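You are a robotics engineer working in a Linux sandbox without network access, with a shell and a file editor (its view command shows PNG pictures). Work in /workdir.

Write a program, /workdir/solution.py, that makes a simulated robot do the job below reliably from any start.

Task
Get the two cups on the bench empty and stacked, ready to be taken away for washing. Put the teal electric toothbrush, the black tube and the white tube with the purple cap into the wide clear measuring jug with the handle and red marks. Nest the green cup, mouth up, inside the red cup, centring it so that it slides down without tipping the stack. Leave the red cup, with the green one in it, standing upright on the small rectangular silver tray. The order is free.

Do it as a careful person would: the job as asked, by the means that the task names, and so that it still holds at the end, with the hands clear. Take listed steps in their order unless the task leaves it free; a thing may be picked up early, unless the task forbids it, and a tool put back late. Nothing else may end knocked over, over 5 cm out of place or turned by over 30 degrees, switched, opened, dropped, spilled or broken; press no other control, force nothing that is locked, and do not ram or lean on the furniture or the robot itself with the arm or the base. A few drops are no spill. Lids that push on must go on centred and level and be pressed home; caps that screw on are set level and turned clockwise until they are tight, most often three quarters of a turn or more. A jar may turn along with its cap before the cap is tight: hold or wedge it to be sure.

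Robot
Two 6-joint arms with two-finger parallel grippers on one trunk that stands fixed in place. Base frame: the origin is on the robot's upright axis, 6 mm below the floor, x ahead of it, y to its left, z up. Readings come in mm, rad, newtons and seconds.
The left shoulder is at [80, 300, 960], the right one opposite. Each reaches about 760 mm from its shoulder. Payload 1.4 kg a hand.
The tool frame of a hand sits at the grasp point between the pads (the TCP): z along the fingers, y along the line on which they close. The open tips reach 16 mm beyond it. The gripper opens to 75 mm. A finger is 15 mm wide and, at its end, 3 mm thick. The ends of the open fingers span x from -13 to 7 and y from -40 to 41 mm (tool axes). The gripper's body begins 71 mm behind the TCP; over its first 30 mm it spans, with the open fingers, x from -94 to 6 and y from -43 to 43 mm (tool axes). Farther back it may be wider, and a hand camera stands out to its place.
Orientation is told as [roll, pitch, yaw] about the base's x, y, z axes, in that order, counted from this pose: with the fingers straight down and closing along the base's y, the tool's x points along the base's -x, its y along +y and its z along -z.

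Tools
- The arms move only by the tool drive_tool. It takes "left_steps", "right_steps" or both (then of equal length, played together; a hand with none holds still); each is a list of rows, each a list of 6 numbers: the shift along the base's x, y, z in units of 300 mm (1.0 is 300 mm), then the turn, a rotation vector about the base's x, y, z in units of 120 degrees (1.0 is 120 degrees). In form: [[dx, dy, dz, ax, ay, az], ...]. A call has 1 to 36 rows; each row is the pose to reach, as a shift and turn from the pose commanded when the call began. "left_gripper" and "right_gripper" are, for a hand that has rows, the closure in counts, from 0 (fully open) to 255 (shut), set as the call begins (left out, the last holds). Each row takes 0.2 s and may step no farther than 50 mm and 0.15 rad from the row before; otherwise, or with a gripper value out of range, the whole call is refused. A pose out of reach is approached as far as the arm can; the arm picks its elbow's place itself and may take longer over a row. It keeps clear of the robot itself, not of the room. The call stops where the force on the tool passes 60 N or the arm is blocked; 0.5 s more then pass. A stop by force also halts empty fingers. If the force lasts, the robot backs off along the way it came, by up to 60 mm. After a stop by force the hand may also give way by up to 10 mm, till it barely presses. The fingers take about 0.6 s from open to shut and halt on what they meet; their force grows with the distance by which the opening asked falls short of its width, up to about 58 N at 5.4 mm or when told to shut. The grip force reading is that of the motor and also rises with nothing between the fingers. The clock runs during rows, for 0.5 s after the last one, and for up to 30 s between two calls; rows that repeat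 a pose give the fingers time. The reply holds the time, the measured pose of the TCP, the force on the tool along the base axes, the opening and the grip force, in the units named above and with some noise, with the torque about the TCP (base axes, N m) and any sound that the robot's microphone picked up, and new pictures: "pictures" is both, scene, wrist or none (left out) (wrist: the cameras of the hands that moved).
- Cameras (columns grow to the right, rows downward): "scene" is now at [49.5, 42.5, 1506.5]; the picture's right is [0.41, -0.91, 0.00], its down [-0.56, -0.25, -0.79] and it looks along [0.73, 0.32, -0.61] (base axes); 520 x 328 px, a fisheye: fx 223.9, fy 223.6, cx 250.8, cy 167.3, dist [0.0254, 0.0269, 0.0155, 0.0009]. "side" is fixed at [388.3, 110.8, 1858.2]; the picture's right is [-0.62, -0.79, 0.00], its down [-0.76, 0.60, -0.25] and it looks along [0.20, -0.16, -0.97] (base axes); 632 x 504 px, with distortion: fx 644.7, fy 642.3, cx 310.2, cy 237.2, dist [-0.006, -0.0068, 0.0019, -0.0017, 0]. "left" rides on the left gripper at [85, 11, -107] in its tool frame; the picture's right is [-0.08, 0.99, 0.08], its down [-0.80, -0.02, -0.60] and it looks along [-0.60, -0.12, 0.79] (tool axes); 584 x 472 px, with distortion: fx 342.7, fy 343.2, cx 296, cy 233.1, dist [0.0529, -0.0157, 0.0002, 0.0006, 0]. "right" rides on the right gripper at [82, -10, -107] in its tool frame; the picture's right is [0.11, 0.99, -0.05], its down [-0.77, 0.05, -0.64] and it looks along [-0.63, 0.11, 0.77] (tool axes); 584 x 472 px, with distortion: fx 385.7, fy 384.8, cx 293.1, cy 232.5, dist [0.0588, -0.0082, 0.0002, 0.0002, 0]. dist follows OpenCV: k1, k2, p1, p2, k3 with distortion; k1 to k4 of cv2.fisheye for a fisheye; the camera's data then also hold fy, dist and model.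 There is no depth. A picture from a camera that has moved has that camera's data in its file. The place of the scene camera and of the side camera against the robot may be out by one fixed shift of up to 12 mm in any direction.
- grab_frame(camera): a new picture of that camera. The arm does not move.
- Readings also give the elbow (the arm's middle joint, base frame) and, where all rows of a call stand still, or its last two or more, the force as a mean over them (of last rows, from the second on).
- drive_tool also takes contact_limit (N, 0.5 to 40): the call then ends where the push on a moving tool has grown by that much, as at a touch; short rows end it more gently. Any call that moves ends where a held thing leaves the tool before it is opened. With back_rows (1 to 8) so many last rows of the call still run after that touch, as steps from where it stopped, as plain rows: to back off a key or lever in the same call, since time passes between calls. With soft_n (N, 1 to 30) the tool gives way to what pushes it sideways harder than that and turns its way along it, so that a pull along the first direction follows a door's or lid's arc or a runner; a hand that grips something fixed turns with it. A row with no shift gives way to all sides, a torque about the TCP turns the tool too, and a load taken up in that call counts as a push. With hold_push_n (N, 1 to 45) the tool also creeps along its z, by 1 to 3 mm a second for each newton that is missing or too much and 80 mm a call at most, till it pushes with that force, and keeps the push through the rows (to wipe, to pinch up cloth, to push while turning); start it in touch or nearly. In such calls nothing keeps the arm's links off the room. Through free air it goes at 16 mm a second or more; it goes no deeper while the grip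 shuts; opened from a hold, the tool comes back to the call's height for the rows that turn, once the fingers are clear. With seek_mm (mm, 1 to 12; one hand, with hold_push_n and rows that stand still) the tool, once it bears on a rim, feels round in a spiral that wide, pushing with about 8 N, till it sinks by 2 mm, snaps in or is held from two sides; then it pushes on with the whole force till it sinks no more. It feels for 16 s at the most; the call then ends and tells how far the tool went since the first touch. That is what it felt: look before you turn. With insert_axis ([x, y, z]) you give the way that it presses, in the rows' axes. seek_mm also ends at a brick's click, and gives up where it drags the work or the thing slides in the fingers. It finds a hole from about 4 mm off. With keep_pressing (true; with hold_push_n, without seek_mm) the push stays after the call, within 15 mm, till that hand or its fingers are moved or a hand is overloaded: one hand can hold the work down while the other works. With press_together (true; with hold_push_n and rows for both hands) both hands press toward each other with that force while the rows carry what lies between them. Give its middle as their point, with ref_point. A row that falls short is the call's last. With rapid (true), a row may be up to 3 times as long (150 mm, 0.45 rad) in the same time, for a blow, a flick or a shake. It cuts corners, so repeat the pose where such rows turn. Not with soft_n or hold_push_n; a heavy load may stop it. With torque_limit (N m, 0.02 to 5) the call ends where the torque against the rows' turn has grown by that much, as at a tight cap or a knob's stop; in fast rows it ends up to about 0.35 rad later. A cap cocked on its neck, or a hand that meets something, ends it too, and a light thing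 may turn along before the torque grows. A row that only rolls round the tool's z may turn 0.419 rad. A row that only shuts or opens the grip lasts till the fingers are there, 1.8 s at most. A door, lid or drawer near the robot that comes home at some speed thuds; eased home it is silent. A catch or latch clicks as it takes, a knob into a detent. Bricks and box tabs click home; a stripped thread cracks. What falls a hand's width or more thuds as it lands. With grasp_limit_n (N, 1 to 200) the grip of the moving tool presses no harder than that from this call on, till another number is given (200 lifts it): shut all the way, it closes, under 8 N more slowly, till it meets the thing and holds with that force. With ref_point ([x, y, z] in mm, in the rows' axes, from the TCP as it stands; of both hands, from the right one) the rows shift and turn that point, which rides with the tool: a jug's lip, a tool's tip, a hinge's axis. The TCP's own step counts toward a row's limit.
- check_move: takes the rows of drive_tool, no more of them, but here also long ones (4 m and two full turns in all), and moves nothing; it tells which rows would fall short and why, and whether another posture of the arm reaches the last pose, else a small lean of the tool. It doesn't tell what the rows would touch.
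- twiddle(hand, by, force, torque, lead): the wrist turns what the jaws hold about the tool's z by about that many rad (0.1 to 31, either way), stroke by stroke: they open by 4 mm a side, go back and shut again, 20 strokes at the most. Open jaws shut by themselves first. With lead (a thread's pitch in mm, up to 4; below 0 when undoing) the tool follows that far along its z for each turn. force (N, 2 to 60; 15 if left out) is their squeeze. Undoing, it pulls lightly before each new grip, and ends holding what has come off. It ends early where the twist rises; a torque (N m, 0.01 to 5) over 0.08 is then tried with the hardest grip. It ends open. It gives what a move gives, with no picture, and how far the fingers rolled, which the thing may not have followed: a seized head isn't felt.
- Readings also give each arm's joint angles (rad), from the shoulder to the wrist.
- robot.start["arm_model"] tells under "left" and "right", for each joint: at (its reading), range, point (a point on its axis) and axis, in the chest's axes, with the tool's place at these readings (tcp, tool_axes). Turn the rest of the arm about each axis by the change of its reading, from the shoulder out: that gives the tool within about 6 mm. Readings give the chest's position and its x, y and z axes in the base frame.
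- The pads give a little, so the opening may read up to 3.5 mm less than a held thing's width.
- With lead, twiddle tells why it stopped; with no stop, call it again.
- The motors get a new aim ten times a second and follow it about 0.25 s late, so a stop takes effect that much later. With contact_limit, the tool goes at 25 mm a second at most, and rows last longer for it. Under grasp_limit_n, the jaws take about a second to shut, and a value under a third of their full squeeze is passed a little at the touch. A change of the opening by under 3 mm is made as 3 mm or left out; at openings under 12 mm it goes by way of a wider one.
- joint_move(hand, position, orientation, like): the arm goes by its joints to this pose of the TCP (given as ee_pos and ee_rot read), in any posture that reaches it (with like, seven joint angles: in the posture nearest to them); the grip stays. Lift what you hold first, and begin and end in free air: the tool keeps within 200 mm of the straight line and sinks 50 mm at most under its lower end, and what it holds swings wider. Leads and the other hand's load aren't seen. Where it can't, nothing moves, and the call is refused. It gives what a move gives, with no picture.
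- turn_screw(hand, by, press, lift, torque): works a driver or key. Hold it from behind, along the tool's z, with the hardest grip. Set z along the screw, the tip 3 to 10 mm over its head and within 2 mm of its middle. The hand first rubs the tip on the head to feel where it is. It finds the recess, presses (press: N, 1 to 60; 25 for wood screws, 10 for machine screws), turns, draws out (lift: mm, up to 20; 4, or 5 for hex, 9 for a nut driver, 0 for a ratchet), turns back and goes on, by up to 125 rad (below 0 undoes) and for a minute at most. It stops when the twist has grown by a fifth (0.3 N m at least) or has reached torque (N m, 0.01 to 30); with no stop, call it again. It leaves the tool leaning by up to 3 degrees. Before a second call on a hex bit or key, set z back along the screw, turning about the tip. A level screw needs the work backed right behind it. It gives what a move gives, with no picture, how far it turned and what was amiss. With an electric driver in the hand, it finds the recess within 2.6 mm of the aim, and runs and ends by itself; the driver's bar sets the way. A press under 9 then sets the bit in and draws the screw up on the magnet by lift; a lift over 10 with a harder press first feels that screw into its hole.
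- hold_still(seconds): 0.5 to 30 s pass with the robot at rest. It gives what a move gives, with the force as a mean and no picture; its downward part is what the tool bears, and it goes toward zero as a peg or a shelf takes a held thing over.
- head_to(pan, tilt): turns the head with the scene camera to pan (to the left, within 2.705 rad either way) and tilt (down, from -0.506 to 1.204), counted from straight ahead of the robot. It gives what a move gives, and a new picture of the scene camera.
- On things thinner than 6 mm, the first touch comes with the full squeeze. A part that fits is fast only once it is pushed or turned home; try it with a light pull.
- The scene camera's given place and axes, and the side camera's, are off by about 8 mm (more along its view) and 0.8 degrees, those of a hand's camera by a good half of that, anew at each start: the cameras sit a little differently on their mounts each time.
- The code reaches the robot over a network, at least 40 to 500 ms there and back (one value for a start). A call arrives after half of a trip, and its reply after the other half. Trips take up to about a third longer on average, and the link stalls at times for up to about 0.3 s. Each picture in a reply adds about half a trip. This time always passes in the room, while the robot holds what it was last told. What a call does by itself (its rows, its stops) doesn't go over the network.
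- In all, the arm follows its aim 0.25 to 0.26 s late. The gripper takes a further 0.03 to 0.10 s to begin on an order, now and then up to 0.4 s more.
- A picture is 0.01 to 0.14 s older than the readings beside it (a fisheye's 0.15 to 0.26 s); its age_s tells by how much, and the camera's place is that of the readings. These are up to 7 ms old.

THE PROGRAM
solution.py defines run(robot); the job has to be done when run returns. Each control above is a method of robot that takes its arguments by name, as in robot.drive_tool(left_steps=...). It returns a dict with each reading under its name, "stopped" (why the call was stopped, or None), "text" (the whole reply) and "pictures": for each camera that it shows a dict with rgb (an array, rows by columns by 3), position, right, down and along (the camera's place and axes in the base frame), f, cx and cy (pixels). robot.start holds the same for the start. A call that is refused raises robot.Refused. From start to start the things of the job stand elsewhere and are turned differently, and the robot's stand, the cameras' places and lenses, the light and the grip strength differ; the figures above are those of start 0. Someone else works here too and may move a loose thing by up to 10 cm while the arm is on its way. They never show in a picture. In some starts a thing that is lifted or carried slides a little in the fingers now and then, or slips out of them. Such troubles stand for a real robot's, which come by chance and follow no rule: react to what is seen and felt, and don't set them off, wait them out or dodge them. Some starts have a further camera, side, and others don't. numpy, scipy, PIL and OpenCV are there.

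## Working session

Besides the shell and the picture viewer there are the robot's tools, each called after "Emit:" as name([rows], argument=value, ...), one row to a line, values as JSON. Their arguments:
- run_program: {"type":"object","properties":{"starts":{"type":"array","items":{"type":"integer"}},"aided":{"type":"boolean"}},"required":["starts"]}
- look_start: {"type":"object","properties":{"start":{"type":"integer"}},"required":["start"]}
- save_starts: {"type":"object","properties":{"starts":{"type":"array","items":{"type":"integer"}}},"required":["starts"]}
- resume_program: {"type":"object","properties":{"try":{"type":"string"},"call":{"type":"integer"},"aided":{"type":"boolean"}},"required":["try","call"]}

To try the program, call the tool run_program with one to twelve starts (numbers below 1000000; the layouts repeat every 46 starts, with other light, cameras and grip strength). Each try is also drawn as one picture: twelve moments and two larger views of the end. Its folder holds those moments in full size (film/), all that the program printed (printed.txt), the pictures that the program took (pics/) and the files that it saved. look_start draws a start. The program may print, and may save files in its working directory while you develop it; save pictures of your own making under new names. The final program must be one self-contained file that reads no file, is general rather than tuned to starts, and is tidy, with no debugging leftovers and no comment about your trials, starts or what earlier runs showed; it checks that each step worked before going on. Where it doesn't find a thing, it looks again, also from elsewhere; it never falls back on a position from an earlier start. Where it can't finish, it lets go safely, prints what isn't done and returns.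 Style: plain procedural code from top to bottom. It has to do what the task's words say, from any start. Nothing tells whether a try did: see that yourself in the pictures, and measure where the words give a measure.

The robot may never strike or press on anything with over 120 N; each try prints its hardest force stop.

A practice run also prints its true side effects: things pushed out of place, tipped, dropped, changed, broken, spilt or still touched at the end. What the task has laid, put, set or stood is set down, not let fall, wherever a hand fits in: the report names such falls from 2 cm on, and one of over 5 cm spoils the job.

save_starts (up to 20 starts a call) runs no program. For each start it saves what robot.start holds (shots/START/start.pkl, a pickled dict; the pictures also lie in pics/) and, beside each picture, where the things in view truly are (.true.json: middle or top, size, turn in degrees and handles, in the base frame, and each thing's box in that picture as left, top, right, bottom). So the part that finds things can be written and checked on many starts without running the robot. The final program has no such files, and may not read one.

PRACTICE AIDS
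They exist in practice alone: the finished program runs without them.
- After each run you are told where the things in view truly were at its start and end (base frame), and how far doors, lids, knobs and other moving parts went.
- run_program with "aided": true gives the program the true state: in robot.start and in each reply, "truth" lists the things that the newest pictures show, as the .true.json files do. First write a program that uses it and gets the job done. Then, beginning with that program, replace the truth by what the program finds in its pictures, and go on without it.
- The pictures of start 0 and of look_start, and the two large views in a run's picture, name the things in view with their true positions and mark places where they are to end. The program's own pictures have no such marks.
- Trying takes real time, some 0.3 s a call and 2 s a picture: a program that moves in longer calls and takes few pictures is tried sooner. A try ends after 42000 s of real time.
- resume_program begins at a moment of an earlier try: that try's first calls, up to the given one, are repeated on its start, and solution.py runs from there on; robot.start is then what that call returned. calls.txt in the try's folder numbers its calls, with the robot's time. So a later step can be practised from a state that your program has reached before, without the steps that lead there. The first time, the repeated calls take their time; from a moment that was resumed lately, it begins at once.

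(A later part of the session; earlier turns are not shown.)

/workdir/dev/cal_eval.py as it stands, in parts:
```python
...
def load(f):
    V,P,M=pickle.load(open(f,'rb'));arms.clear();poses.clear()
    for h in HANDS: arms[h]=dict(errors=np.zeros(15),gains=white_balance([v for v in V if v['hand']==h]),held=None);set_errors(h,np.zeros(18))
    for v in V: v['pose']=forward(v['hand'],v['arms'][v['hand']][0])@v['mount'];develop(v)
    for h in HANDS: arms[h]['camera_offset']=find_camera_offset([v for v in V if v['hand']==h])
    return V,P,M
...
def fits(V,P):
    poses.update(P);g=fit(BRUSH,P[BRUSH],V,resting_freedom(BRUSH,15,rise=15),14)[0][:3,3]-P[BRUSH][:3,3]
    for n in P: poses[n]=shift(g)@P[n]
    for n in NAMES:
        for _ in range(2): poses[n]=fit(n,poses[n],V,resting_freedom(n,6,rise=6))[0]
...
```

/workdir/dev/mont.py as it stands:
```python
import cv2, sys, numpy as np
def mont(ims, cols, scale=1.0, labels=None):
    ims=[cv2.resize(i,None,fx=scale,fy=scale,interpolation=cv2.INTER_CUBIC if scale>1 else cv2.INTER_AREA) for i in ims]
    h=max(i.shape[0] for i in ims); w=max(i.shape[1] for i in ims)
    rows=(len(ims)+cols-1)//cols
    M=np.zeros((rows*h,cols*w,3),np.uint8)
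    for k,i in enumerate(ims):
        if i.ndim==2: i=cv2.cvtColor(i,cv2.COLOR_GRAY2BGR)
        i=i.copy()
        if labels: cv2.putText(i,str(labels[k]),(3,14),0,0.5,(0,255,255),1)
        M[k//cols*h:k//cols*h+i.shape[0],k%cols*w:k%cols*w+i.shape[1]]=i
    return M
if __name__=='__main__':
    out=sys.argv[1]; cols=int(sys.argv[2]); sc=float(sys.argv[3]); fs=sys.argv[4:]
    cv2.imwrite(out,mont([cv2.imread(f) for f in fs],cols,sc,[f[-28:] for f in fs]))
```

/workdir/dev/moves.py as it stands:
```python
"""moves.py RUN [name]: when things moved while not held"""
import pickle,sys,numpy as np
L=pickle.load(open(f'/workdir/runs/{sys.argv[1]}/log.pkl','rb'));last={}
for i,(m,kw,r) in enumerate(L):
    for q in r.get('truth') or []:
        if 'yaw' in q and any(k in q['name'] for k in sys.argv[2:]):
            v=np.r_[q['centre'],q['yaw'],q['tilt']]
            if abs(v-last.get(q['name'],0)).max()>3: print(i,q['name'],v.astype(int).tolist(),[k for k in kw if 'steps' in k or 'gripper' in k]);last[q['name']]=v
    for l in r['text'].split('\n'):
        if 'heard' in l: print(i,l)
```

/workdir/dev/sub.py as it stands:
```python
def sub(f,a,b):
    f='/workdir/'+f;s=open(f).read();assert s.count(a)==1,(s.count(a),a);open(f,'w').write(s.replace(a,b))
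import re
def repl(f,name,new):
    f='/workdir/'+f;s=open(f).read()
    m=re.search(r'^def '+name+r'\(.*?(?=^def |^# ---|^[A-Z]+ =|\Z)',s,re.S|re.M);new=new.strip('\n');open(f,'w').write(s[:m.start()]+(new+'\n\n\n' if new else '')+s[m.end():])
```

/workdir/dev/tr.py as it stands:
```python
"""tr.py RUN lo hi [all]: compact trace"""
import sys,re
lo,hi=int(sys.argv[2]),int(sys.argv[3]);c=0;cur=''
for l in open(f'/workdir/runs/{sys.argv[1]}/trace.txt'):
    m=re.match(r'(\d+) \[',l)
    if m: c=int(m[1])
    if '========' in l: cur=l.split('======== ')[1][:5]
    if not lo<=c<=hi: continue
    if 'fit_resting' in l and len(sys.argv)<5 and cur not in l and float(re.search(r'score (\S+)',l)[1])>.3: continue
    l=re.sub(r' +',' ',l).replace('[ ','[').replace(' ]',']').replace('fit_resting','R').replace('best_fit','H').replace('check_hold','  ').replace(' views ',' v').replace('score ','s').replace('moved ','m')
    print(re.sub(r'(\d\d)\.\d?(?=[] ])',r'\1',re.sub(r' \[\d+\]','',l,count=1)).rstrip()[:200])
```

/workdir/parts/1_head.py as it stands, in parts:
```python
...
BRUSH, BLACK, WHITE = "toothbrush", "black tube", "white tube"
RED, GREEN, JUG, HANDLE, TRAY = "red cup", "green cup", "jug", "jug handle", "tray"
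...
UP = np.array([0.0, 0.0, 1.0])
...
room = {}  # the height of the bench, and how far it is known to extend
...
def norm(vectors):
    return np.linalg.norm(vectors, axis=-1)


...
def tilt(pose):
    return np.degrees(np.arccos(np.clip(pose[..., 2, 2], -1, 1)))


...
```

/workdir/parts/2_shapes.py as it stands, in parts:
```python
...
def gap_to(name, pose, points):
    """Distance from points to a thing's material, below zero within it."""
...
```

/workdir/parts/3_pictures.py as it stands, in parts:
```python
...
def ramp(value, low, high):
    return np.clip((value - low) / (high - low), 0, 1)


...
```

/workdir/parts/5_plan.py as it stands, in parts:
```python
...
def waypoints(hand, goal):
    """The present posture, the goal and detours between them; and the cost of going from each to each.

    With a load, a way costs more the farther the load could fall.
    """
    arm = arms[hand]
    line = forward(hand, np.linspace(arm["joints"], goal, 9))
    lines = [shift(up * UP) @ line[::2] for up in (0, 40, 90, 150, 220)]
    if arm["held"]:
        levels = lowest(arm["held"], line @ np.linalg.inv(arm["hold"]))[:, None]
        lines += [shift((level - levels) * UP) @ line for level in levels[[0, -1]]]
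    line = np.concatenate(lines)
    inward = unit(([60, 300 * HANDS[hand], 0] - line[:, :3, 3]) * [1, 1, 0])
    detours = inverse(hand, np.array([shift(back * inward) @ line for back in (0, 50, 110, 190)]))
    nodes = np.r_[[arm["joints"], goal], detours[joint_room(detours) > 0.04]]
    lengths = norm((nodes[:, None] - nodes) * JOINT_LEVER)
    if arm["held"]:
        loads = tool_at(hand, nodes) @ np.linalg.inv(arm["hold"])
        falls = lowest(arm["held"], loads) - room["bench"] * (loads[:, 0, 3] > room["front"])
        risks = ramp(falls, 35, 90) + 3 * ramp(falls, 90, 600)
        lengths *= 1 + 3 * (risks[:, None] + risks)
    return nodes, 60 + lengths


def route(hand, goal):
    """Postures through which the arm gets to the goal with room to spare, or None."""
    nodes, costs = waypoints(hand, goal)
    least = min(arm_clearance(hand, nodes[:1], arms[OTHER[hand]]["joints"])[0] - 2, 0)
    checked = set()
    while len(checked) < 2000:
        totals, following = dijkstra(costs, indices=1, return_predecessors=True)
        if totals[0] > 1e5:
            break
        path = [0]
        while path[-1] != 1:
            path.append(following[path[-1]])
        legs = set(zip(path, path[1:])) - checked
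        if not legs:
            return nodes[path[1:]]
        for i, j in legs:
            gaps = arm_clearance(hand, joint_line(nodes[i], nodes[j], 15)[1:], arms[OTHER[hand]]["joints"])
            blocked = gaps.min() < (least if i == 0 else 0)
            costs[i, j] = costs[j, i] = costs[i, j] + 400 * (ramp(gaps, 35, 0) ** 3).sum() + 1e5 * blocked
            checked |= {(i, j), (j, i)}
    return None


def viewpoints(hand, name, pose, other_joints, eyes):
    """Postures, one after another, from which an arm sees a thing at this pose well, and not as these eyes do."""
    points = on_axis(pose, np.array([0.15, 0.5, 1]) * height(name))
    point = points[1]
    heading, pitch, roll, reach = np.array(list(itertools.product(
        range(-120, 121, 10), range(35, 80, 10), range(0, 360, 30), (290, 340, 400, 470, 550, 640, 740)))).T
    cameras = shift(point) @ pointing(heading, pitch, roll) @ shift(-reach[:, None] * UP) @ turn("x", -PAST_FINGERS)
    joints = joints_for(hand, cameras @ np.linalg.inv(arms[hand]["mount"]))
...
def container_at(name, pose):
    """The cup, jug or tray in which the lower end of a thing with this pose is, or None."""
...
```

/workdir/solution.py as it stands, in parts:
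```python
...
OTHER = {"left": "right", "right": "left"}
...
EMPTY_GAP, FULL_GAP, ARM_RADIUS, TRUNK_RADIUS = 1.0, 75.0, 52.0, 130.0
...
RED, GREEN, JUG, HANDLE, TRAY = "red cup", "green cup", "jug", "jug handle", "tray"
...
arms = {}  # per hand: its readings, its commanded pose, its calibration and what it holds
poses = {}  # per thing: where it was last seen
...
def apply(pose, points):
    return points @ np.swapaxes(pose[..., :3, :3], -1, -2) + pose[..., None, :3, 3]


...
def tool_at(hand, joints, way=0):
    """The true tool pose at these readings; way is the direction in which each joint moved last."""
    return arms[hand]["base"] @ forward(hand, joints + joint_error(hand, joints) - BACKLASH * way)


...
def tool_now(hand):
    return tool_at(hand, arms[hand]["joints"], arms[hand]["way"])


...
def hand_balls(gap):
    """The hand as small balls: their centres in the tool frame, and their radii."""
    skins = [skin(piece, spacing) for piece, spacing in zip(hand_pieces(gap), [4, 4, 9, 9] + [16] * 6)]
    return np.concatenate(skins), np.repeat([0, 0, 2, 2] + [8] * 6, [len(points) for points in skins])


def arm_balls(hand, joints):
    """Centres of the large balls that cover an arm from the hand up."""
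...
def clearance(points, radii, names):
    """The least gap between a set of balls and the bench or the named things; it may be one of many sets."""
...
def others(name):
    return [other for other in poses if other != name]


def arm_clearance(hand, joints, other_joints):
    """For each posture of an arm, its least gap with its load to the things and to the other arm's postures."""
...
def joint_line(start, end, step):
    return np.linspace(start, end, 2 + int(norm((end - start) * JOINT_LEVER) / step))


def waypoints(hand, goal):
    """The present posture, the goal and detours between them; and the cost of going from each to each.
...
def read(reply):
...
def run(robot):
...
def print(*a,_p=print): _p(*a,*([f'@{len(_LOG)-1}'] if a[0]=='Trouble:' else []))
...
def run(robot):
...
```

```bash
cd /workdir && python3 dev/tr.py 029_start26 195 232; cat runs/029_start26/printed.txt | tail -20; cat dev/wrap.py
```

```text
195 set_fingers left 29 -> 28 F 0.1
198 R red c [674 63 854] tilt 0.0 err [-0.4 -0.3 -1.] ttilt 0 s0.53 m0.5 v1
205 R red c [674 64 854] tilt 0.0 err [-0.3 0.8 -1.5] ttilt 0 s0.57 m1.5 v3
210 R red c [673 65 855] tilt 0.0 err [-0.9 1.2 0.4] ttilt 0 s0.57 m2.0 v2
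212 set_fingers left 0 -> 7.0 F 43.6
215 H red c [674 67 882] tilt 1.1 err [-0.7 1.7 1.9] ttilt 1 s0.54 m2.5 v2
215    False gap 7.0 hold [25 26 90] h-41 p60
Trouble: the left arm finds no free way @218
Trouble: the left arm finds no free way @220
Trouble: the left arm finds no free way @222
Trouble: the left arm finds no free way @224
Trouble: the left arm finds no free way @226
Trouble: the left arm finds no free way @228
Trouble: the left arm finds no free way @218
Trouble: the left arm finds no free way @220
Trouble: the left arm finds no free way @222
Trouble: the left arm finds no free way @224
Trouble: the left arm finds no free way @226
Trouble: the left arm finds no free way @228
Not done: the red cup in the tray, the green cup in the red cup


# ================================================================ development wrapper
import pickle, time, traceback
np.set_printoptions(precision=1, suppress=True, linewidth=200)
_TN={'electric toothbrush':BRUSH,'face wash tube':BLACK,'hair gel tube':WHITE,'rinse mug':GREEN,'red cup':RED,'measuring jug':JUG,'jewellery tray':TRAY}
_T={};_LOG=[]
def _keep(name,kw,r):
    _LOG.append((name,kw,{**r,'pictures':{c:{**p,'rgb':cv2.imencode('.png',np.asarray(p['rgb']))[1]} for c,p in (r.get('pictures') or {}).items()}}))
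    for t in r.get('truth') or []:
        if t['name'] in _TN: _T[_TN[t['name']]]=t
_DROP={};_ONLY=None
#CONFIG
_drop={}
def _inject(rb,kw):
    h='left' if 'left_steps' in kw else 'right';n=arms[h]['held']
    if n not in _drop or h+'_gripper' in kw: return None
    rows=np.array(kw[h+'_steps']);d=np.cumsum(norm(np.diff(np.r_[[[0]*6],rows][:,:3],axis=0)))*300
    if d[-1]<_drop[n]: _drop[n]-=d[-1];return None
    k=int(np.argmax(d>=_drop.pop(n)));r=rb.drive_tool(**{h+'_steps':rows[:k+1].tolist()})
    f=lambda r:[(t['centre'],t['tilt'],round(t['foot_top_z'][0]-room['bench'])) for t in r.get('truth') or [] if _TN.get(t['name'])==n]
    a=f(r);r=rb.drive_tool(**{h+'_steps':[[0]*6]*10,h+'_gripper':round(255*(1-min(arms[h]['gap']+14,75)/75))})
    print('DROP',n,a,'->',f(r),f'@{len(_LOG)}')
    R=Rotation.from_rotvec(np.radians(rows[:,3:]*120));rest=np.c_[rows[:,:3]-rows[k,:3],np.degrees((R*R[k].inv()).as_rotvec())/120][k:]
    return {**rb.drive_tool(**{h+'_steps':rest.tolist()}),h+'_finger_gap':0}
class _Robot:
    def __init__(s,r): s.r=r;s.start=r.start;s.Refused=r.Refused;_keep('start',{},r.start)
    def __getattr__(s,n):
        def call(**kw):
            r=(_inject(s.r,kw) if n=='drive_tool' and '_REPLAY' not in globals() else None) or getattr(s.r,n)(**kw);_keep(n,kw,r)
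            if r.get('stopped') or 'reach' in r['text']: print(len(_LOG)-1,'STOP',r.get('stopped'),[l for l in r['text'].split('\n') if 'reach' in l or 'force' in l])
            return r
        return call
def _err(n,p):
    c=(p@[0,0,height(n)/2,1])[:3];s=f'{n[:5]} {c} tilt {tilt(p):.1f}'
    if n in _T:
        t=_T[n];d=c-t['centre']
        if n==JUG: d[:2]+=14*np.array([np.cos(np.radians(t['yaw'])),np.sin(np.radians(t['yaw']))])
        s+=f" err {d-room.get('_g',0)} ttilt {t['tilt']}"
        if n in TUBES: s+=f" dyaw {(np.degrees(np.arctan2(p[1,0],p[0,0]))-t['yaw']+90)%180-90:.0f}"
    return s
def _desc(T):
    z=T[:3,2];return f"{T[:3,3]} h{np.degrees(np.arctan2(z[1],z[0])):.0f} p{np.degrees(np.arccos(-z[2])):.0f}"
_depth=[0]
def _trace(fn,after):
    f=globals()[fn]
    def g(*a,**k):
        _depth[0]+=fn in('best_fit','fit_resting')
        try: r=f(*a,**k)
        finally: _depth[0]-=fn in('best_fit','fit_resting')
        s=after(r,*a)
        if s: print(f'{len(_LOG)-1} [{time.process_time():.0f}] {fn}',s)
        return r
    globals()[fn]=g
def _gauge(r,*a):
    if RED in _T and RED in poses and GREEN in poses: room['_g']=np.mean([on_axis(poses[n],height(n)/2)-_T[n]['centre'] for n in CUPS],0)
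    return f"bench {room['bench']:.1f} gauge {room.get('_g')}"
_trace('calibrate',lambda r,v:str(r))
_trace('survey',_gauge)
for _f in('best_fit','fit_resting'): _trace(_f,lambda r,n,s,v,*a:not _depth[0] and r[0] is not None and f'{_err(n,r[0])} score {r[1]:.2f} moved {distance(r[0],s[0]):.1f} views {len(v)}')
_trace('plan_move',lambda r,n:f"======== {n} {r['hand']} cost {r['cost']:.1f} width {r['width']:.0f} {_desc(poses[n]@r['hold'])} stop {r['stop'] and r['stop'][0][0][:2,3]}")
_trace('set_fingers',lambda r,rb,h,g,*a:g<74 and f"{h} {g:.0f} -> {arms[h]['gap']} F {_LOG[-1][2][h+'_grip_force']}")
def _miss(r,rb,h,*a):
    e=step_between(forward(h,arms[h]['goal']),forward(h,arms[h]['joints']))
    return norm(e[3:])>(6 if r is None else 2) and f"{h} miss {e[3:]} {np.degrees(e[:3])} lead {np.degrees(arms[h]['lead']-LEAD).mean(0)} F {_LOG[-1][2].get(h+'_ft_force')}"
for _f in('settle','glide','travel'): _trace(_f,_miss)
_trace('check_hold',lambda r,h,v,m:f"{r} gap {arms[h]['gap']} hold {_desc(arms[h]['hold'])}")
_trace('green_rise',lambda r,v:r is not None and f'{r}')
def print(*a,_p=print): _p(*a,*([f'@{len(_LOG)-1}'] if a[0]=='Trouble:' else []))
_run=run
def run(robot):
    _T.clear();_LOG.clear();room.clear()
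    rng=np.random.default_rng(int(abs(sum(robot.start['left_ee_pos']))*10+abs(sum(robot.start['right_ee_pos']))*1e5))
    _drop.update({n:rng.uniform(*a) for n,a in _DROP.items()})
    if _ONLY:
        global can_be_done
        can_be_done=lambda n,_c=can_be_done:n in _ONLY and _c(n)
    import io,contextlib
    with contextlib.redirect_stdout(io.StringIO()) as out:
        try: _run(_Robot(robot))
        except Exception: print('CRASH',traceback.format_exc()[-700:].replace('\n',' | '))
    if '_REPLAY' not in globals():
        pickle.dump(_LOG,open('log.pkl','wb'));open('trace.txt','w').write(out.getvalue())
        print('\n'.join(l[:700] for l in out.getvalue().split('\n') if l and not l[0].isdigit()))
    else: print(out.getvalue())
```

```bash
cd /workdir && cat > dev/stopat.py <<'E'
"""exec after setting RUN, CALL, FUNC: replays the run's own program until FUNC is called at/after CALL; pickles the state"""
import sys,pickle,glob
RUN,CALL,FUNC=sys.argv[1],int(sys.argv[2]),sys.argv[3]
path=glob.glob(f'/workdir/runs/{RUN}')[0];_REPLAY=1
exec(compile(open(path+'/solution.py').read(),'solution.py','exec'))
LOG=pickle.load(open(path+'/log.pkl','rb'))
def _dec(r): return {**r,'pictures':{c:{**p,'rgb':cv2.imdecode(p['rgb'],-1)} for c,p in r['pictures'].items()}}
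class Fake:
    Refused=KeyError
    def __init__(s): s.i=0;s.start=_dec(LOG[0][2])
    def __getattr__(s,n):
        def call(**kw):
            s.i+=1;assert LOG[s.i][0]==n,(s.i,n);return _dec(LOG[s.i][2])
        return call
_orig=globals()[FUNC]
def _g(*a,**k):
    if len(_LOG)-1>=CALL:
        pickle.dump(dict(arms=arms,poses=poses,room=room,unsure=unsure,troubles=troubles,args=[x for x in a if not isinstance(x,_Robot)],truth=_T),open(f'{path}/state{CALL}.pkl','wb'));raise SystemExit
    return _orig(*a,**k)
globals()[FUNC]=_g
run(Fake())
E
cat >> dev/off.py <<'E'
def state(run,call):
    f=pickle.load(open(f'/workdir/runs/{run}/state{call}.pkl','rb'))
    for k in('arms','poses','room','unsure','troubles'): globals()[k].clear();globals()[k].update(f[k])
    return f['args']
E
(time python3 dev/stopat.py 029_start26 218 travel) 2>&1 | grep real & (time python3 dev/stopat.py 029_start10 375 travel) 2>&1 | grep real; wait
cat > /tmp/t.py <<'E'
exec(open('/workdir/dev/off.py').read())
for r,c in(('029_start26',218),('029_start10',375)):
    hand,goal=state(r,c)
    print({n:p[:3,3] for n,p in poses.items()})
    print(hand,'now',tool_now(hand)[:3,3],np.degrees(arms[hand]['joints']),'goal',tool_at(hand,goal)[:3,3],np.degrees(goal),'other',tool_now(OTHER[hand])[:3,3])
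    o=arms[OTHER[hand]]['joints']
    print(arm_clearance(hand,joint_line(arms[hand]['joints'],goal,15),o))
    nodes,costs=waypoints(hand,goal);print(len(nodes),arm_clearance(hand,nodes,o))
    for n in others(RED):
        print(n,clearance(arm_balls(hand,goal)[None,5:],ARM_RADIUS,[n]),clearance(apply(tool_at(hand,goal),hand_balls(7)[0]),hand_balls(7)[1],[n]))
E
python3 /tmp/t.py
```

```text
real	1m27.850s
real	1m46.310s
{'red cup': array([673.2,  65. , 833.9]), 'green cup': array([530.1, 116.3, 808.5]), 'black tube': array([ 676.7, -189.4,  812.5]), 'toothbrush': array([ 665.3, -149.2,  811.4]), 'white tube': array([ 700.1, -156.4,  812. ]), 'jug': array([ 681.9, -164.1,  809.4]), 'jug handle': array([681.9, -69.6, 809.4]), 'tray': array([618.6, 231.1, 807.2])}
left now [698.5  91.6 924.2] [-13.4  60.1  45.2  17.3  23.6  14.3] goal [615.9 267.8 929.9] [ -6.3  28.6  99.5  -7.5 -11.9  -6.9] other [557.3  19.6 997.4]
[24.1 24.2 24.4 24.7 25.  25.4 25.9 26.5 27.1 27.9 28.7 26.5 23.6 21.5 20.2 19.7 19.6 19.7 19.9 20.1 20.2 20.2 20.2 20.2 20.1 20.  19.9 20.  20.  20.  20.  20.1 20.1 20.  20.
 20. ]
159 [24.1 20.  24.1 27.7 19.8 19.9 20.  50.  50.  50.  50.  50.  50.  50.  50.  50.  50.  24.1 24.9 27.2 18.3 16.  16.1 15.7 16.  16.5 24.5 25.6 28.  21.5 19.6 19.6 19.2 19.5 20.
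 15.4 19.4 19.6 20.2 20.2 27.9 23.9 21.4 31.6 50.  29.2 42.9 43.  49.3 50.  50.  50.  50.  50.  50.  50.  15.4 23.4 17.  16.1 15.8 15.7 16.  16.5 16.6 16.1 24.2 20.4 19.6 19.3
 19.2 19.5 19.9 20.2 -1.3  0.9 -1.3 14.2 33.  -1.1  0.7  1.4 15.7 50.  13.4 34.3 36.1 40.5 50.  37.8 50.  50.  50.  50.  50.  50.  50.  50.  -1.3  0.2  1.1 -0.1 -1.5 -1.1 14.3
 23.7 29.5 -1.5  0.   0.9  0.1 -1.3 -1.3 14.2 26.3 33.   1.  -1.  12.7 33.4 32.8 -0.1  0.5 14.6 50.  50.  32.1 34.3 39.2 50.  50.  50.  50.  50.  50.  50.  50.  50.  50.  50.
 50.   1.   2.9 -1.1 -1.3 12.4 29.  29.1 29.3 29.3  0.7  3.2 -0.9 -1.5 12.7 30.2 32.6 32.9 32.8]
green cup [50.] 50.0
black tube [50.] 50.0
toothbrush [50.] 50.0
white tube [50.] 50.0
jug [50.] 50.0
jug handle [50.] 50.0
tray [50.] 50.0
{'red cup': array([ 535.8, -181.5,  848.5]), 'green cup': array([539.1, -21.5, 826.4]), 'black tube': array([ 621.7, -305.6,  830.6]), 'toothbrush': array([ 653.4, -320.4,  830. ]), 'white tube': array([ 653.8, -284.7,  829.7]), 'jug': array([ 643.9, -298.6,  828.3]), 'jug handle': array([ 619.5, -389.9,  828.3]), 'tray': array([638.3, 154.3, 824.4])}
left now [ 509.3 -200.6  937.4] [-46.9  53.2  54.8   9.8   8.5   6.6] goal [623.  125.2 945.7] [-14.4  32.4  89.2  -3.   13.    9.9] other [ 468.6 -181.2 1195.1]
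[25.3 26.  26.7 27.3 25.5 18.6 13.1  9.5  8.   8.8  8.1  4.1  3.2  2.4  3.9  8.2 11.7 17.2 24.2 32.1 33.7 26.7 21.5 20.4 20.5 20.4 20.4 20.3 20.2 20.1 19.9]
161 [ 25.3  19.9  25.3   8.4   8.2  20.5  19.9  11.4  23.    9.1  50.   50.   23.9  35.9  50.   50.   50.   50.   25.3  26.    8.3   3.    7.8  28.2  15.2  15.4  15.7  29.5  27.5
   8.6   3.5   8.3  30.2  19.4  19.6  19.9  26.1   0.3  -1.3  20.7  20.1  22.9   0.4  -0.5  50.   50.  -19.8  32.   34.8  50.   50.  -55.7  16.4  50.   50.   50.   50.   26.1
  16.9  -0.1  -1.4  -1.4  12.7  15.4  15.6  15.9  30.3  17.2   0.3  -1.4  -1.4  13.1  19.6  19.8  20.1  26.7  -0.4  -0.7  21.   20.2  39.6  -0.1   0.   50.   50.   21.3  32.4
  35.1  50.   50.   -1.1  50.   50.   50.   50.  -20.8  36.8  50.   50.   50.   26.7   1.2  -0.2   0.5  -1.   23.5  15.8  15.8  16.   30.9   1.8  -0.4   0.2  -0.7  26.5  19.9
  20.   20.2  27.1  31.   33.4  34.2  33.4  50.   38.3  50.   50.   50.   50.   50.   50.   50.   50.   50.   50.   50.   50.   50.   50.   50.   50.   50.   50.   27.1  27.6
  27.9  28.2  28.5  28.8  28.9  29.1  29.2  31.3  31.8  32.1  32.4  32.7  33.   33.1  33.3  33.4]
green cup [50.] 50.0
black tube [50.] 50.0
toothbrush [50.] 50.0
white tube [50.] 50.0
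jug [50.] 50.0
jug handle [50.] 50.0
tray [50.] 50.0
```

```bash
cd /workdir && cat > /tmp/t.py <<'E'
exec(open('/workdir/dev/off.py').read())
_ac=arm_clearance;N=[0]
def arm_clearance(*a): N[0]+=1;return _ac(*a)
for r,c in(('029_start26',218),('029_start10',375)):
    hand,goal=state(r,c);N[0]=0;t=time.time()
    p=route(hand,goal);print(N,time.time()-t,None if p is None else (tool_at(hand,p)@np.linalg.inv(arms[hand]['hold']))[:,:3,3]-[0,0,room['bench']])
    if p is not None:
        P=[arms[hand]['joints'],*p];print(np.concatenate([_ac(hand,joint_line(a,b,15),arms[OTHER[hand]]['joints']) for a,b in zip(P,P[1:])]))
E
python3 /tmp/t.py
cat > /tmp/e.py <<'E'
exec(open('/workdir/dev/sub.py').read())
repl('parts/5_plan.py','route','''
def route(hand, goal):
    """Postures through which the arm gets to the goal with room to spare, or None.

    Only the legs of the best way so far are checked. Unchecked ones count for more each time, so that the search ends.
    """
    nodes, costs = waypoints(hand, goal)
    other_joints = arms[OTHER[hand]]["joints"]
    gaps = arm_clearance(hand, nodes, other_joints)
    least = min(gaps[0] - 2, 0)
    blocked = 1 + np.flatnonzero(gaps[1:] < 0)
    costs[blocked] = costs[:, blocked] = np.inf
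    checked = np.zeros(costs.shape, bool)
    for doubt in 1.01 ** np.arange(1000):
        totals, following = dijkstra(np.where(checked, costs, doubt * costs), indices=1, return_predecessors=True)
        if np.isinf(totals[0]):
            break
        path = [0]
        while path[-1] != 1:
            path.append(following[path[-1]])
        legs = [leg for leg in zip(path, path[1:]) if not checked[leg]]
        if not legs:
            return nodes[path[1:]]
        for i, j in legs:
            gaps = arm_clearance(hand, joint_line(nodes[i], nodes[j], 15)[1:], other_joints)
            free = gaps.min() >= (least if i == 0 else 0)
            costs[i, j] = costs[j, i] = costs[i, j] + 400 * (ramp(gaps, 35, 0) ** 3).sum() if free else np.inf
            checked[i, j] = checked[j, i] = True
    return None
''')
E
python3 /tmp/e.py; python3 /tmp/t.py
```

```text
[1001] 5.722104072570801 None
[1002] 5.818363428115845 None
[110] 0.628359317779541 [[672.7  63.7  30.8]
 [618.6 231.1  32.8]]
[24.1 24.5 24.5 24.7 25.  25.3 25.7 26.1 26.6 27.2 27.8 28.5 29.2 29.2 26.4 24.2 22.6 21.8 21.7 21.5 21.5 21.6 21.7 21.7 21.5 21.4 21.3 21.1 21.  20.7 20.7 20.6 20.6 20.5 20.4
 20.3 20.2 20.1 20. ]
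[255] 1.3485438823699951 [[ 534.9 -182.5   29.6]
 [ 638.2  154.4   33.4]]
[25.3 29.5 29.5 30.1 30.6 31.1 25.8 19.  13.6 10.1  8.6  9.4  8.1  4.1  3.2  2.5  3.9  8.3 11.7 17.2 24.2 32.2 35.  27.7 22.6 21.4 21.2 21.1 20.9 20.7 20.5 20.2 19.9]
```

```bash
cd /workdir && cat > /tmp/e.py <<'E'
exec(open('/workdir/dev/sub.py').read())
sub('parts/5_plan.py','for back in (0, 50, 110, 190)]))','for back in (-40, 0, 50, 110, 190)]))')
sub('parts/5_plan.py','''            free = gaps.min() >= (least if i == 0 else 0)
            costs[i, j] = costs[j, i] = costs[i, j] + 400 * (ramp(gaps, 35, 0) ** 3).sum() if free else np.inf
''','''            risk = (400 * ramp(gaps, 35, 0) ** 3 + 1500 * ramp(gaps, 14, 0) ** 2).sum()
            costs[i, j] = costs[j, i] = costs[i, j] + risk if gaps.min() >= (least if i == 0 else 0) else np.inf
''')
E
python3 /tmp/e.py; python3 /tmp/t.py; cat dev/route_test.py; python3 dev/tr.py 029_start10 150 260
```

```text
[117] 0.7105181217193604 [[701.4 137.3  32.2]
 [618.6 231.1  32.8]]
[24.1 26.3 27.6 27.9 28.3 28.8 27.5 22.7 21.5 21.5 21.6 21.4 21.6 22.  22.2 22.5 22.8 23.  23.2 23.4 23.6 23.5 23.6 23.6 23.7 23.7 23.6 23.3 22.8 22.6 22.5 22.4 22.2 21.9 21.7
 21.4 21.1 20.8 20.4 20. ]
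[264] 1.495474100112915 [[ 583.5 -102.9   30.9]
 [ 676.    97.1   32.9]
 [ 638.2  154.4   33.4]]
[25.3 26.1 26.9 27.6 27.4 20.7 15.1 11.   8.6  8.6  6.4  7.9 10.6 12.5 15.7 20.1 25.5 32.2 32.3 32.4 32.3 23.5 19.3 19.4 19.4 19.7 20.  20.2 20.4 20.5 20.6 20.7 20.7 20.6 20.5
 20.4 20.2 19.9]
__name__='x';exec(open('/workdir/dev/plan_test.py').read())
np.set_printoptions(precision=0)
for s in eval(sys.argv[1]):
    setup(s)
    for step in range(10):
        todo=[n for n in SEATS if not is_done(n)][:1]
        if not todo: break
        n=todo[0];p=plan_move(n);h=p['hand'];a=arms[h]
        t=best_place(n,h,p['hold'],p['width'],*(p['stop'] or goals(n)))[1].copy()
        up=lifted(h,n,poses[n]);a.update(held=n,hold=p['hold'],gap=p['width'],joints=joints_for(h,up@p['hold']));t0=time.time()
        r=route(h,joints_for(h,lifted(h,n,t)@p['hold']));c=[a['joints'],*r]
        g=min(arm_clearance(h,joint_line(x,y,8),arms[OTHER[h]]['joints']).min() for x,y in zip(c,c[1:]))
        print(s,n[:5],*[np.int32((tool_at(h,j)@np.linalg.inv(p['hold']))[:3,3]-room['bench']*UP).tolist() for j in c],f'gap {g:.0f} {time.time()-t0:.1f}s')
        poses[n]=t;unload(h);a['joints']=posture(h,HOME)
152 H tooth [647 -320 941] tilt 3.2 err [-4.7 1.1 2.9] ttilt 0 s0.25 m8.4 v2
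152    False gap 6.5 hold [0.9 0.6 162] h-1 p85
154 set_fingers right 16 -> 15 F 0.1
158 R tooth [651 -321 932] tilt 0.0 err [-1.9 0.9 0.4] ttilt 0 s0.62 m3.0 v2
158 plan_move ======== black tube right cost 4.9 width 55 [674 -41 1006] h16 p80 stop None
166 R black [670 -41 925] tilt 0.0 err [-5.3 0.3 1.4] ttilt 0 dyaw -4 s0.54 m3.9 v3
169 R black [668 -42 924] tilt 0.0 err [-7.1 -0.7 0.3] ttilt 0 dyaw -7 s0.58 m2.4 v2
175 set_fingers right 0 -> 55 F 17.9
176 STOP stopped in row 24 (right hand): the held thing left the tool; the commanded pose is now the measured one ['left_ft_force: [-0.5, 0.8, 0.2]', 'left_grip_force: 0.1', 'right_ft_force: [5.8, 3.8
Trouble: the black tube slipped out of the fingers @176
177 set_fingers right 23 -> 23 F 0.1
190 R black [672 -39 927] tilt 0.0 err [-1.8 -0.6 3.3] ttilt 0 dyaw -3 s0.58 m12 v6
190 plan_move ======== black tube right cost 3.9 width 55 [672 -39 1007] h48 p95 stop None
198 R black [673 -37 926] tilt 0.0 err [-0.9 1.3 2.2] ttilt 0 dyaw -0 s0.46 m2.3 v3
201 R black [672 -36 927] tilt 0.0 err [-2.2 2.8 3.1] ttilt 0 dyaw -2 s0.38 m2.1 v2
204 set_fingers right 0 -> 56 F 18.9
207 H black [672 -32 1035] tilt 1.4 err [-2.2 5.7 5.2] ttilt 1 dyaw -2 s0.52 m5.5 v2
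207    False gap 56 hold [-0.7 0.9 175] h-90 p95
215 H black [617 -310 1091] tilt 0.6 err [-2.1 2.7 3.1] ttilt 1 dyaw -1 s0.62 m3.7 v3
215    True gap 56 hold [0.3 0.5 176] h-91 p96
220 H black [620 -308 1080] tilt 0.4 err [-2.4 1.2 2.1] ttilt 1 dyaw -1 s0.57 m0.8 v2
220    False gap 56 hold [0.3 0.5 176] h-91 p96
221 glide right miss [-1.2 -0.1 25] [-0.4 -4.4 -0.2] lead [-0. -0.3 -0.3 -1.1 -0. 0.1] F [-0.7, 0.4, 2.8]
221 settle right miss [-1.2 -0.1 25] [-0.4 -4.4 -0.2] lead [-0. -0.3 -0.3 -1.1 -0. 0.1] F [-0.7, 0.4, 2.8]
223 H black [625 -309 1049] tilt 4.5 err [-2.4 1.3 1.2] ttilt 5 dyaw -1 s0.48 m0.6 v2
223    False gap 56 hold [0.3 0.5 176] h-91 p96
Trouble: the black tube doesn't go in @224
234 H black [621 -308 1091] tilt 1.5 err [-1.2 1.4 1.9] ttilt 2 dyaw -2 s0.59 m1.9 v3
234    True gap 56 hold [-0.4 0.8 176] h-90 p96
238 H black [621 -305 1082] tilt 0.3 err [-1.1 1.1 3.2] ttilt 0 dyaw -3 s0.58 m1.2 v2
238    False gap 56 hold [-0.4 0.8 176] h-90 p96
241 H black [621 -306 1026] tilt 0.3 err [-0.3 0.7 2.7] ttilt 0 dyaw -1 s0.47 m1.3 v2
241    False gap 56 hold [-0.4 0.8 176] h-90 p96
245 H black [621 -306 936] tilt 0.7 err [-0.2 0.7 4.2] ttilt 0 dyaw -2 s0.35 m2.4 v2
245    False gap 56 hold [-0.4 0.8 176] h-90 p96
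247 set_fingers right 66 -> 65 F 0.1
251 R black [621 -305 925] tilt 0.0 err [-0.8 1.3 2.1] ttilt 0 dyaw 0 s0.58 m2.8 v2
251 plan_move ======== red cup left cost 14 width 9 [650 -65 910] h-55 p65 stop None
252 set_fingers left 31 -> 30 F 0.0
255 R red c [676 -39 872] tilt 0.0 err [1.1 2.5 0.2] ttilt 0 s0.63 m3.5 v1
```

```bash
cd /workdir && cat > /tmp/t.py <<'E'
exec(open('/workdir/dev/off.py').read())
for r in sorted(glob.glob('runs/029_*'))+sorted(glob.glob('runs/020_*')):
    if not os.path.exists(r+'/fits.pkl'): continue
    F=pickle.load(open(r+'/fits.pkl','rb'))
    for f in F:
        poses.clear();poses.update(f['poses']);room.update(f['room'])
        if f['name']==BLACK and any(a['held']==BLACK for a in f['arms'].values()) and container_at(BLACK,poses[BLACK])==JUG:
            col=poses[BLACK][:3,3]*[1,1,0]+(poses[JUG][2,3]+np.arange(10,220,4))[:,None]*UP
            o=[]
            for n in(JUG,WHITE,BRUSH):
                g=gap_to(n,poses[n],col)-20;o.append(f"{n[:5]} r {norm((poses[n]-poses[JUG])[:2,3]):.0f} t{tilt(poses[n]):.0f} low {g[7:20].min():.1f} top {g[22:].min():.1f}")
            print(r[5:],f['call'],f"r {norm((poses[BLACK]-poses[JUG])[:2,3]):.0f}",' | '.join(o));break
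E
python3 /tmp/t.py; grep -h Trouble runs/020_*/printed.txt runs/029_*/printed.txt | sed 's/@.*//' | sort | uniq -c | sort -rn
```

```text
029_start10 223 r 15 jug r 0 t0 low 11.5 top 14.7 | white r 16 t0 low -9.9 top -11.0 | tooth r 23 t0 low -11.5 top -11.4
029_start11 194 r 24 jug r 0 t0 low 1.9 top 5.1 | white r 22 t0 low 7.2 top 12.2 | tooth r 22 t0 low 4.3 top 4.5
029_start12 207 r 24 jug r 0 t0 low 2.8 top 6.0 | white r 22 t0 low 2.9 top 6.4 | tooth r 25 t0 low 8.9 top 9.1
029_start21 185 r 24 jug r 0 t0 low 1.8 top 5.0 | white r 18 t0 low 2.5 top 10.3 | tooth r 26 t0 low 3.6 top 3.7
029_start23 228 r 24 jug r 0 t0 low 2.6 top 5.8 | white r 23 t0 low 5.7 top 13.8 | tooth r 26 t0 low 6.2 top 6.4
029_start24 183 r 26 jug r 0 t0 low -0.0 top 3.2 | white r 20 t0 low 6.0 top 13.6 | tooth r 25 t0 low 5.4 top 5.6
029_start25 182 r 23 jug r 0 t0 low 3.5 top 6.7 | white r 21 t0 low 3.6 top 10.8 | tooth r 23 t0 low 3.5 top 3.7
029_start26 185 r 22 jug r 0 t0 low 3.9 top 7.0 | white r 20 t0 low 1.8 top 6.2 | tooth r 22 t0 low 2.0 top 2.2
020_start11 201 r 26 jug r 0 t0 low 0.6 top 3.8 | white r 18 t0 low 5.3 top 12.4 | tooth r 21 t0 low 3.2 top 3.3
020_start12 234 r 23 jug r 0 t0 low 3.3 top 6.5 | white r 24 t0 low 5.3 top 9.9 | tooth r 22 t0 low 5.2 top 5.4
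020_start13 179 r 18 jug r 0 t0 low 8.0 top 11.2 | white r 27 t0 low 4.6 top 10.9 | tooth r 23 t0 low 3.6 top 3.8
020_start14 194 r 24 jug r 0 t0 low 2.0 top 5.2 | white r 16 t0 low -1.2 top 7.7 | tooth r 23 t0 low 0.5 top 0.7
020_start15 183 r 23 jug r 0 t0 low 3.6 top 6.8 | white r 17 t0 low 0.7 top 1.2 | tooth r 27 t0 low 3.6 top 3.7
020_start16 215 r 20 jug r 0 t0 low 6.7 top 9.9 | white r 29 t0 low 7.7 top 15.1 | tooth r 27 t0 low 8.8 top 9.0
020_start18 184 r 24 jug r 0 t0 low 2.6 top 5.7 | white r 21 t0 low 2.6 top 5.7 | tooth r 15 t0 low -0.7 top -0.5
020_start19 196 r 23 jug r 0 t0 low 3.5 top 6.6 | white r 14 t0 low -0.7 top 2.1 | tooth r 29 t0 low 2.0 top 2.2
020_start22 183 r 27 jug r 0 t0 low -0.5 top 2.7 | white r 21 t0 low 7.9 top 10.8 | tooth r 30 t0 low 12.2 top 12.4
020_start9 187 r 23 jug r 0 t0 low 3.5 top 6.6 | white r 13 t0 low -3.0 top -0.9 | tooth r 25 t0 low 3.9 top 4.1
     13 Trouble: the left arm finds no free way 
      5 Trouble: the left arm: out of reach 
      4 Trouble: not seen where expected: jug 
      3 Trouble: the green cup doesn't go in 
      3 Trouble: not seen where expected: white tube 
      3 Trouble: not seen where expected: red cup 
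      2 Trouble: the jug can't be found 
      2 Trouble: not seen where expected: toothbrush 
      1 Trouble: the white tube doesn't go in 
      1 Trouble: the toothbrush doesn't go in 
      1 Trouble: the green cup can't be found 
      1 Trouble: the black tube slipped out of the fingers 
      1 Trouble: the black tube doesn't go in 
      1 Trouble: not seen where expected: green cup 
```

```bash
cd /workdir && cat dev/show.py dev/zoom.py; python3 dev/moves.py 029_start10 hair electric face measuring 2>&1 | awk '$0 ~ /(^| )(2[0-4][0-9])( |:)/' | head -40; python3 dev/show.py 029_start10 220 223
```

```text
"""show.py RUN call [call...]: overlays of the fits made at these calls"""
exec(open('/workdir/dev/off.py').read())
F=load_fits(sys.argv[1]);ims=[]
for c in map(int,sys.argv[2:]):
    fs=[f for f in F if f['call']==c];V=enter(fs[-1]);P={f['name']:f['pose'] for f in fs};poses.update(P)
    for v in V[:6]:
        im=turned_up(v,draw(v,P,1.1));b=np.zeros((643,643,3),np.uint8);b[:im.shape[0],:im.shape[1]]=im;cv2.putText(b,f"{v['call']} {v['hand']}",(5,20),0,.7,(0,255,255),2);ims.append(b)
cv2.imwrite('/tmp/a.png',mont(ims,3))
"""zoom.py NAME RUN:call ...: close-ups of a thing's fit (cyan) and truth (yellow)"""
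exec(open('/workdir/dev/off.py').read())
name=[n for n in THINGS if n.startswith(sys.argv[1])][0];ims=[]
for a in sys.argv[2:]:
    run,c=a.split(':');f=[f for f in load_fits(run) if f['call']==int(c) and f['name']==name][-1];V=enter(f);poses[name]=f['pose']
    if len(V)>6: V=sorted(V,key=lambda v:-shown_length(name,[v])/distance(v['pose'],f['pose']))[:3]
    for v in V:
        im=draw(v,{name:f['pose']},2,middle(name),height(name)*1.35);cv2.putText(im,f"{a} {v['call']} {v['hand']}",(5,20),0,.6,(0,255,255),2);ims.append(cv2.resize(im,(380,380),interpolation=cv2.INTER_AREA))
cv2.imwrite('/tmp/a.png',mont(ims,4))
205 face wash tube [673, -37, 1034, 141, 1] ['right_steps']
210 face wash tube [618, -312, 1092, 102, 1] ['right_steps']
217 face wash tube [621, -310, 1087, 101, 2] ['right_steps']
218 face wash tube [621, -309, 1082, 101, 1] ['right_steps']
221 electric toothbrush [661, -322, 937, 81, 5] ['right_steps']
221 face wash tube [626, -310, 1052, 101, 5] ['right_steps']
221 hair gel tube [659, -287, 896, 64, 5] ['right_steps']
224 electric toothbrush [653, -321, 936, 82, 1] ['right_steps']
224 face wash tube [625, -310, 1090, 100, 5] ['right_steps']
224 hair gel tube [654, -286, 895, 64, 0] ['right_steps']
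229 face wash tube [621, -309, 1093, 101, 2] ['right_steps']
236 face wash tube [621, -306, 1083, 102, 0] ['right_steps']
239 face wash tube [620, -306, 1027, 102, 0] ['right_steps']
242 face wash tube [621, -306, 939, 102, 0] ['right_steps']
246 face wash tube [621, -306, 928, 102, 0] ['right_steps']
```

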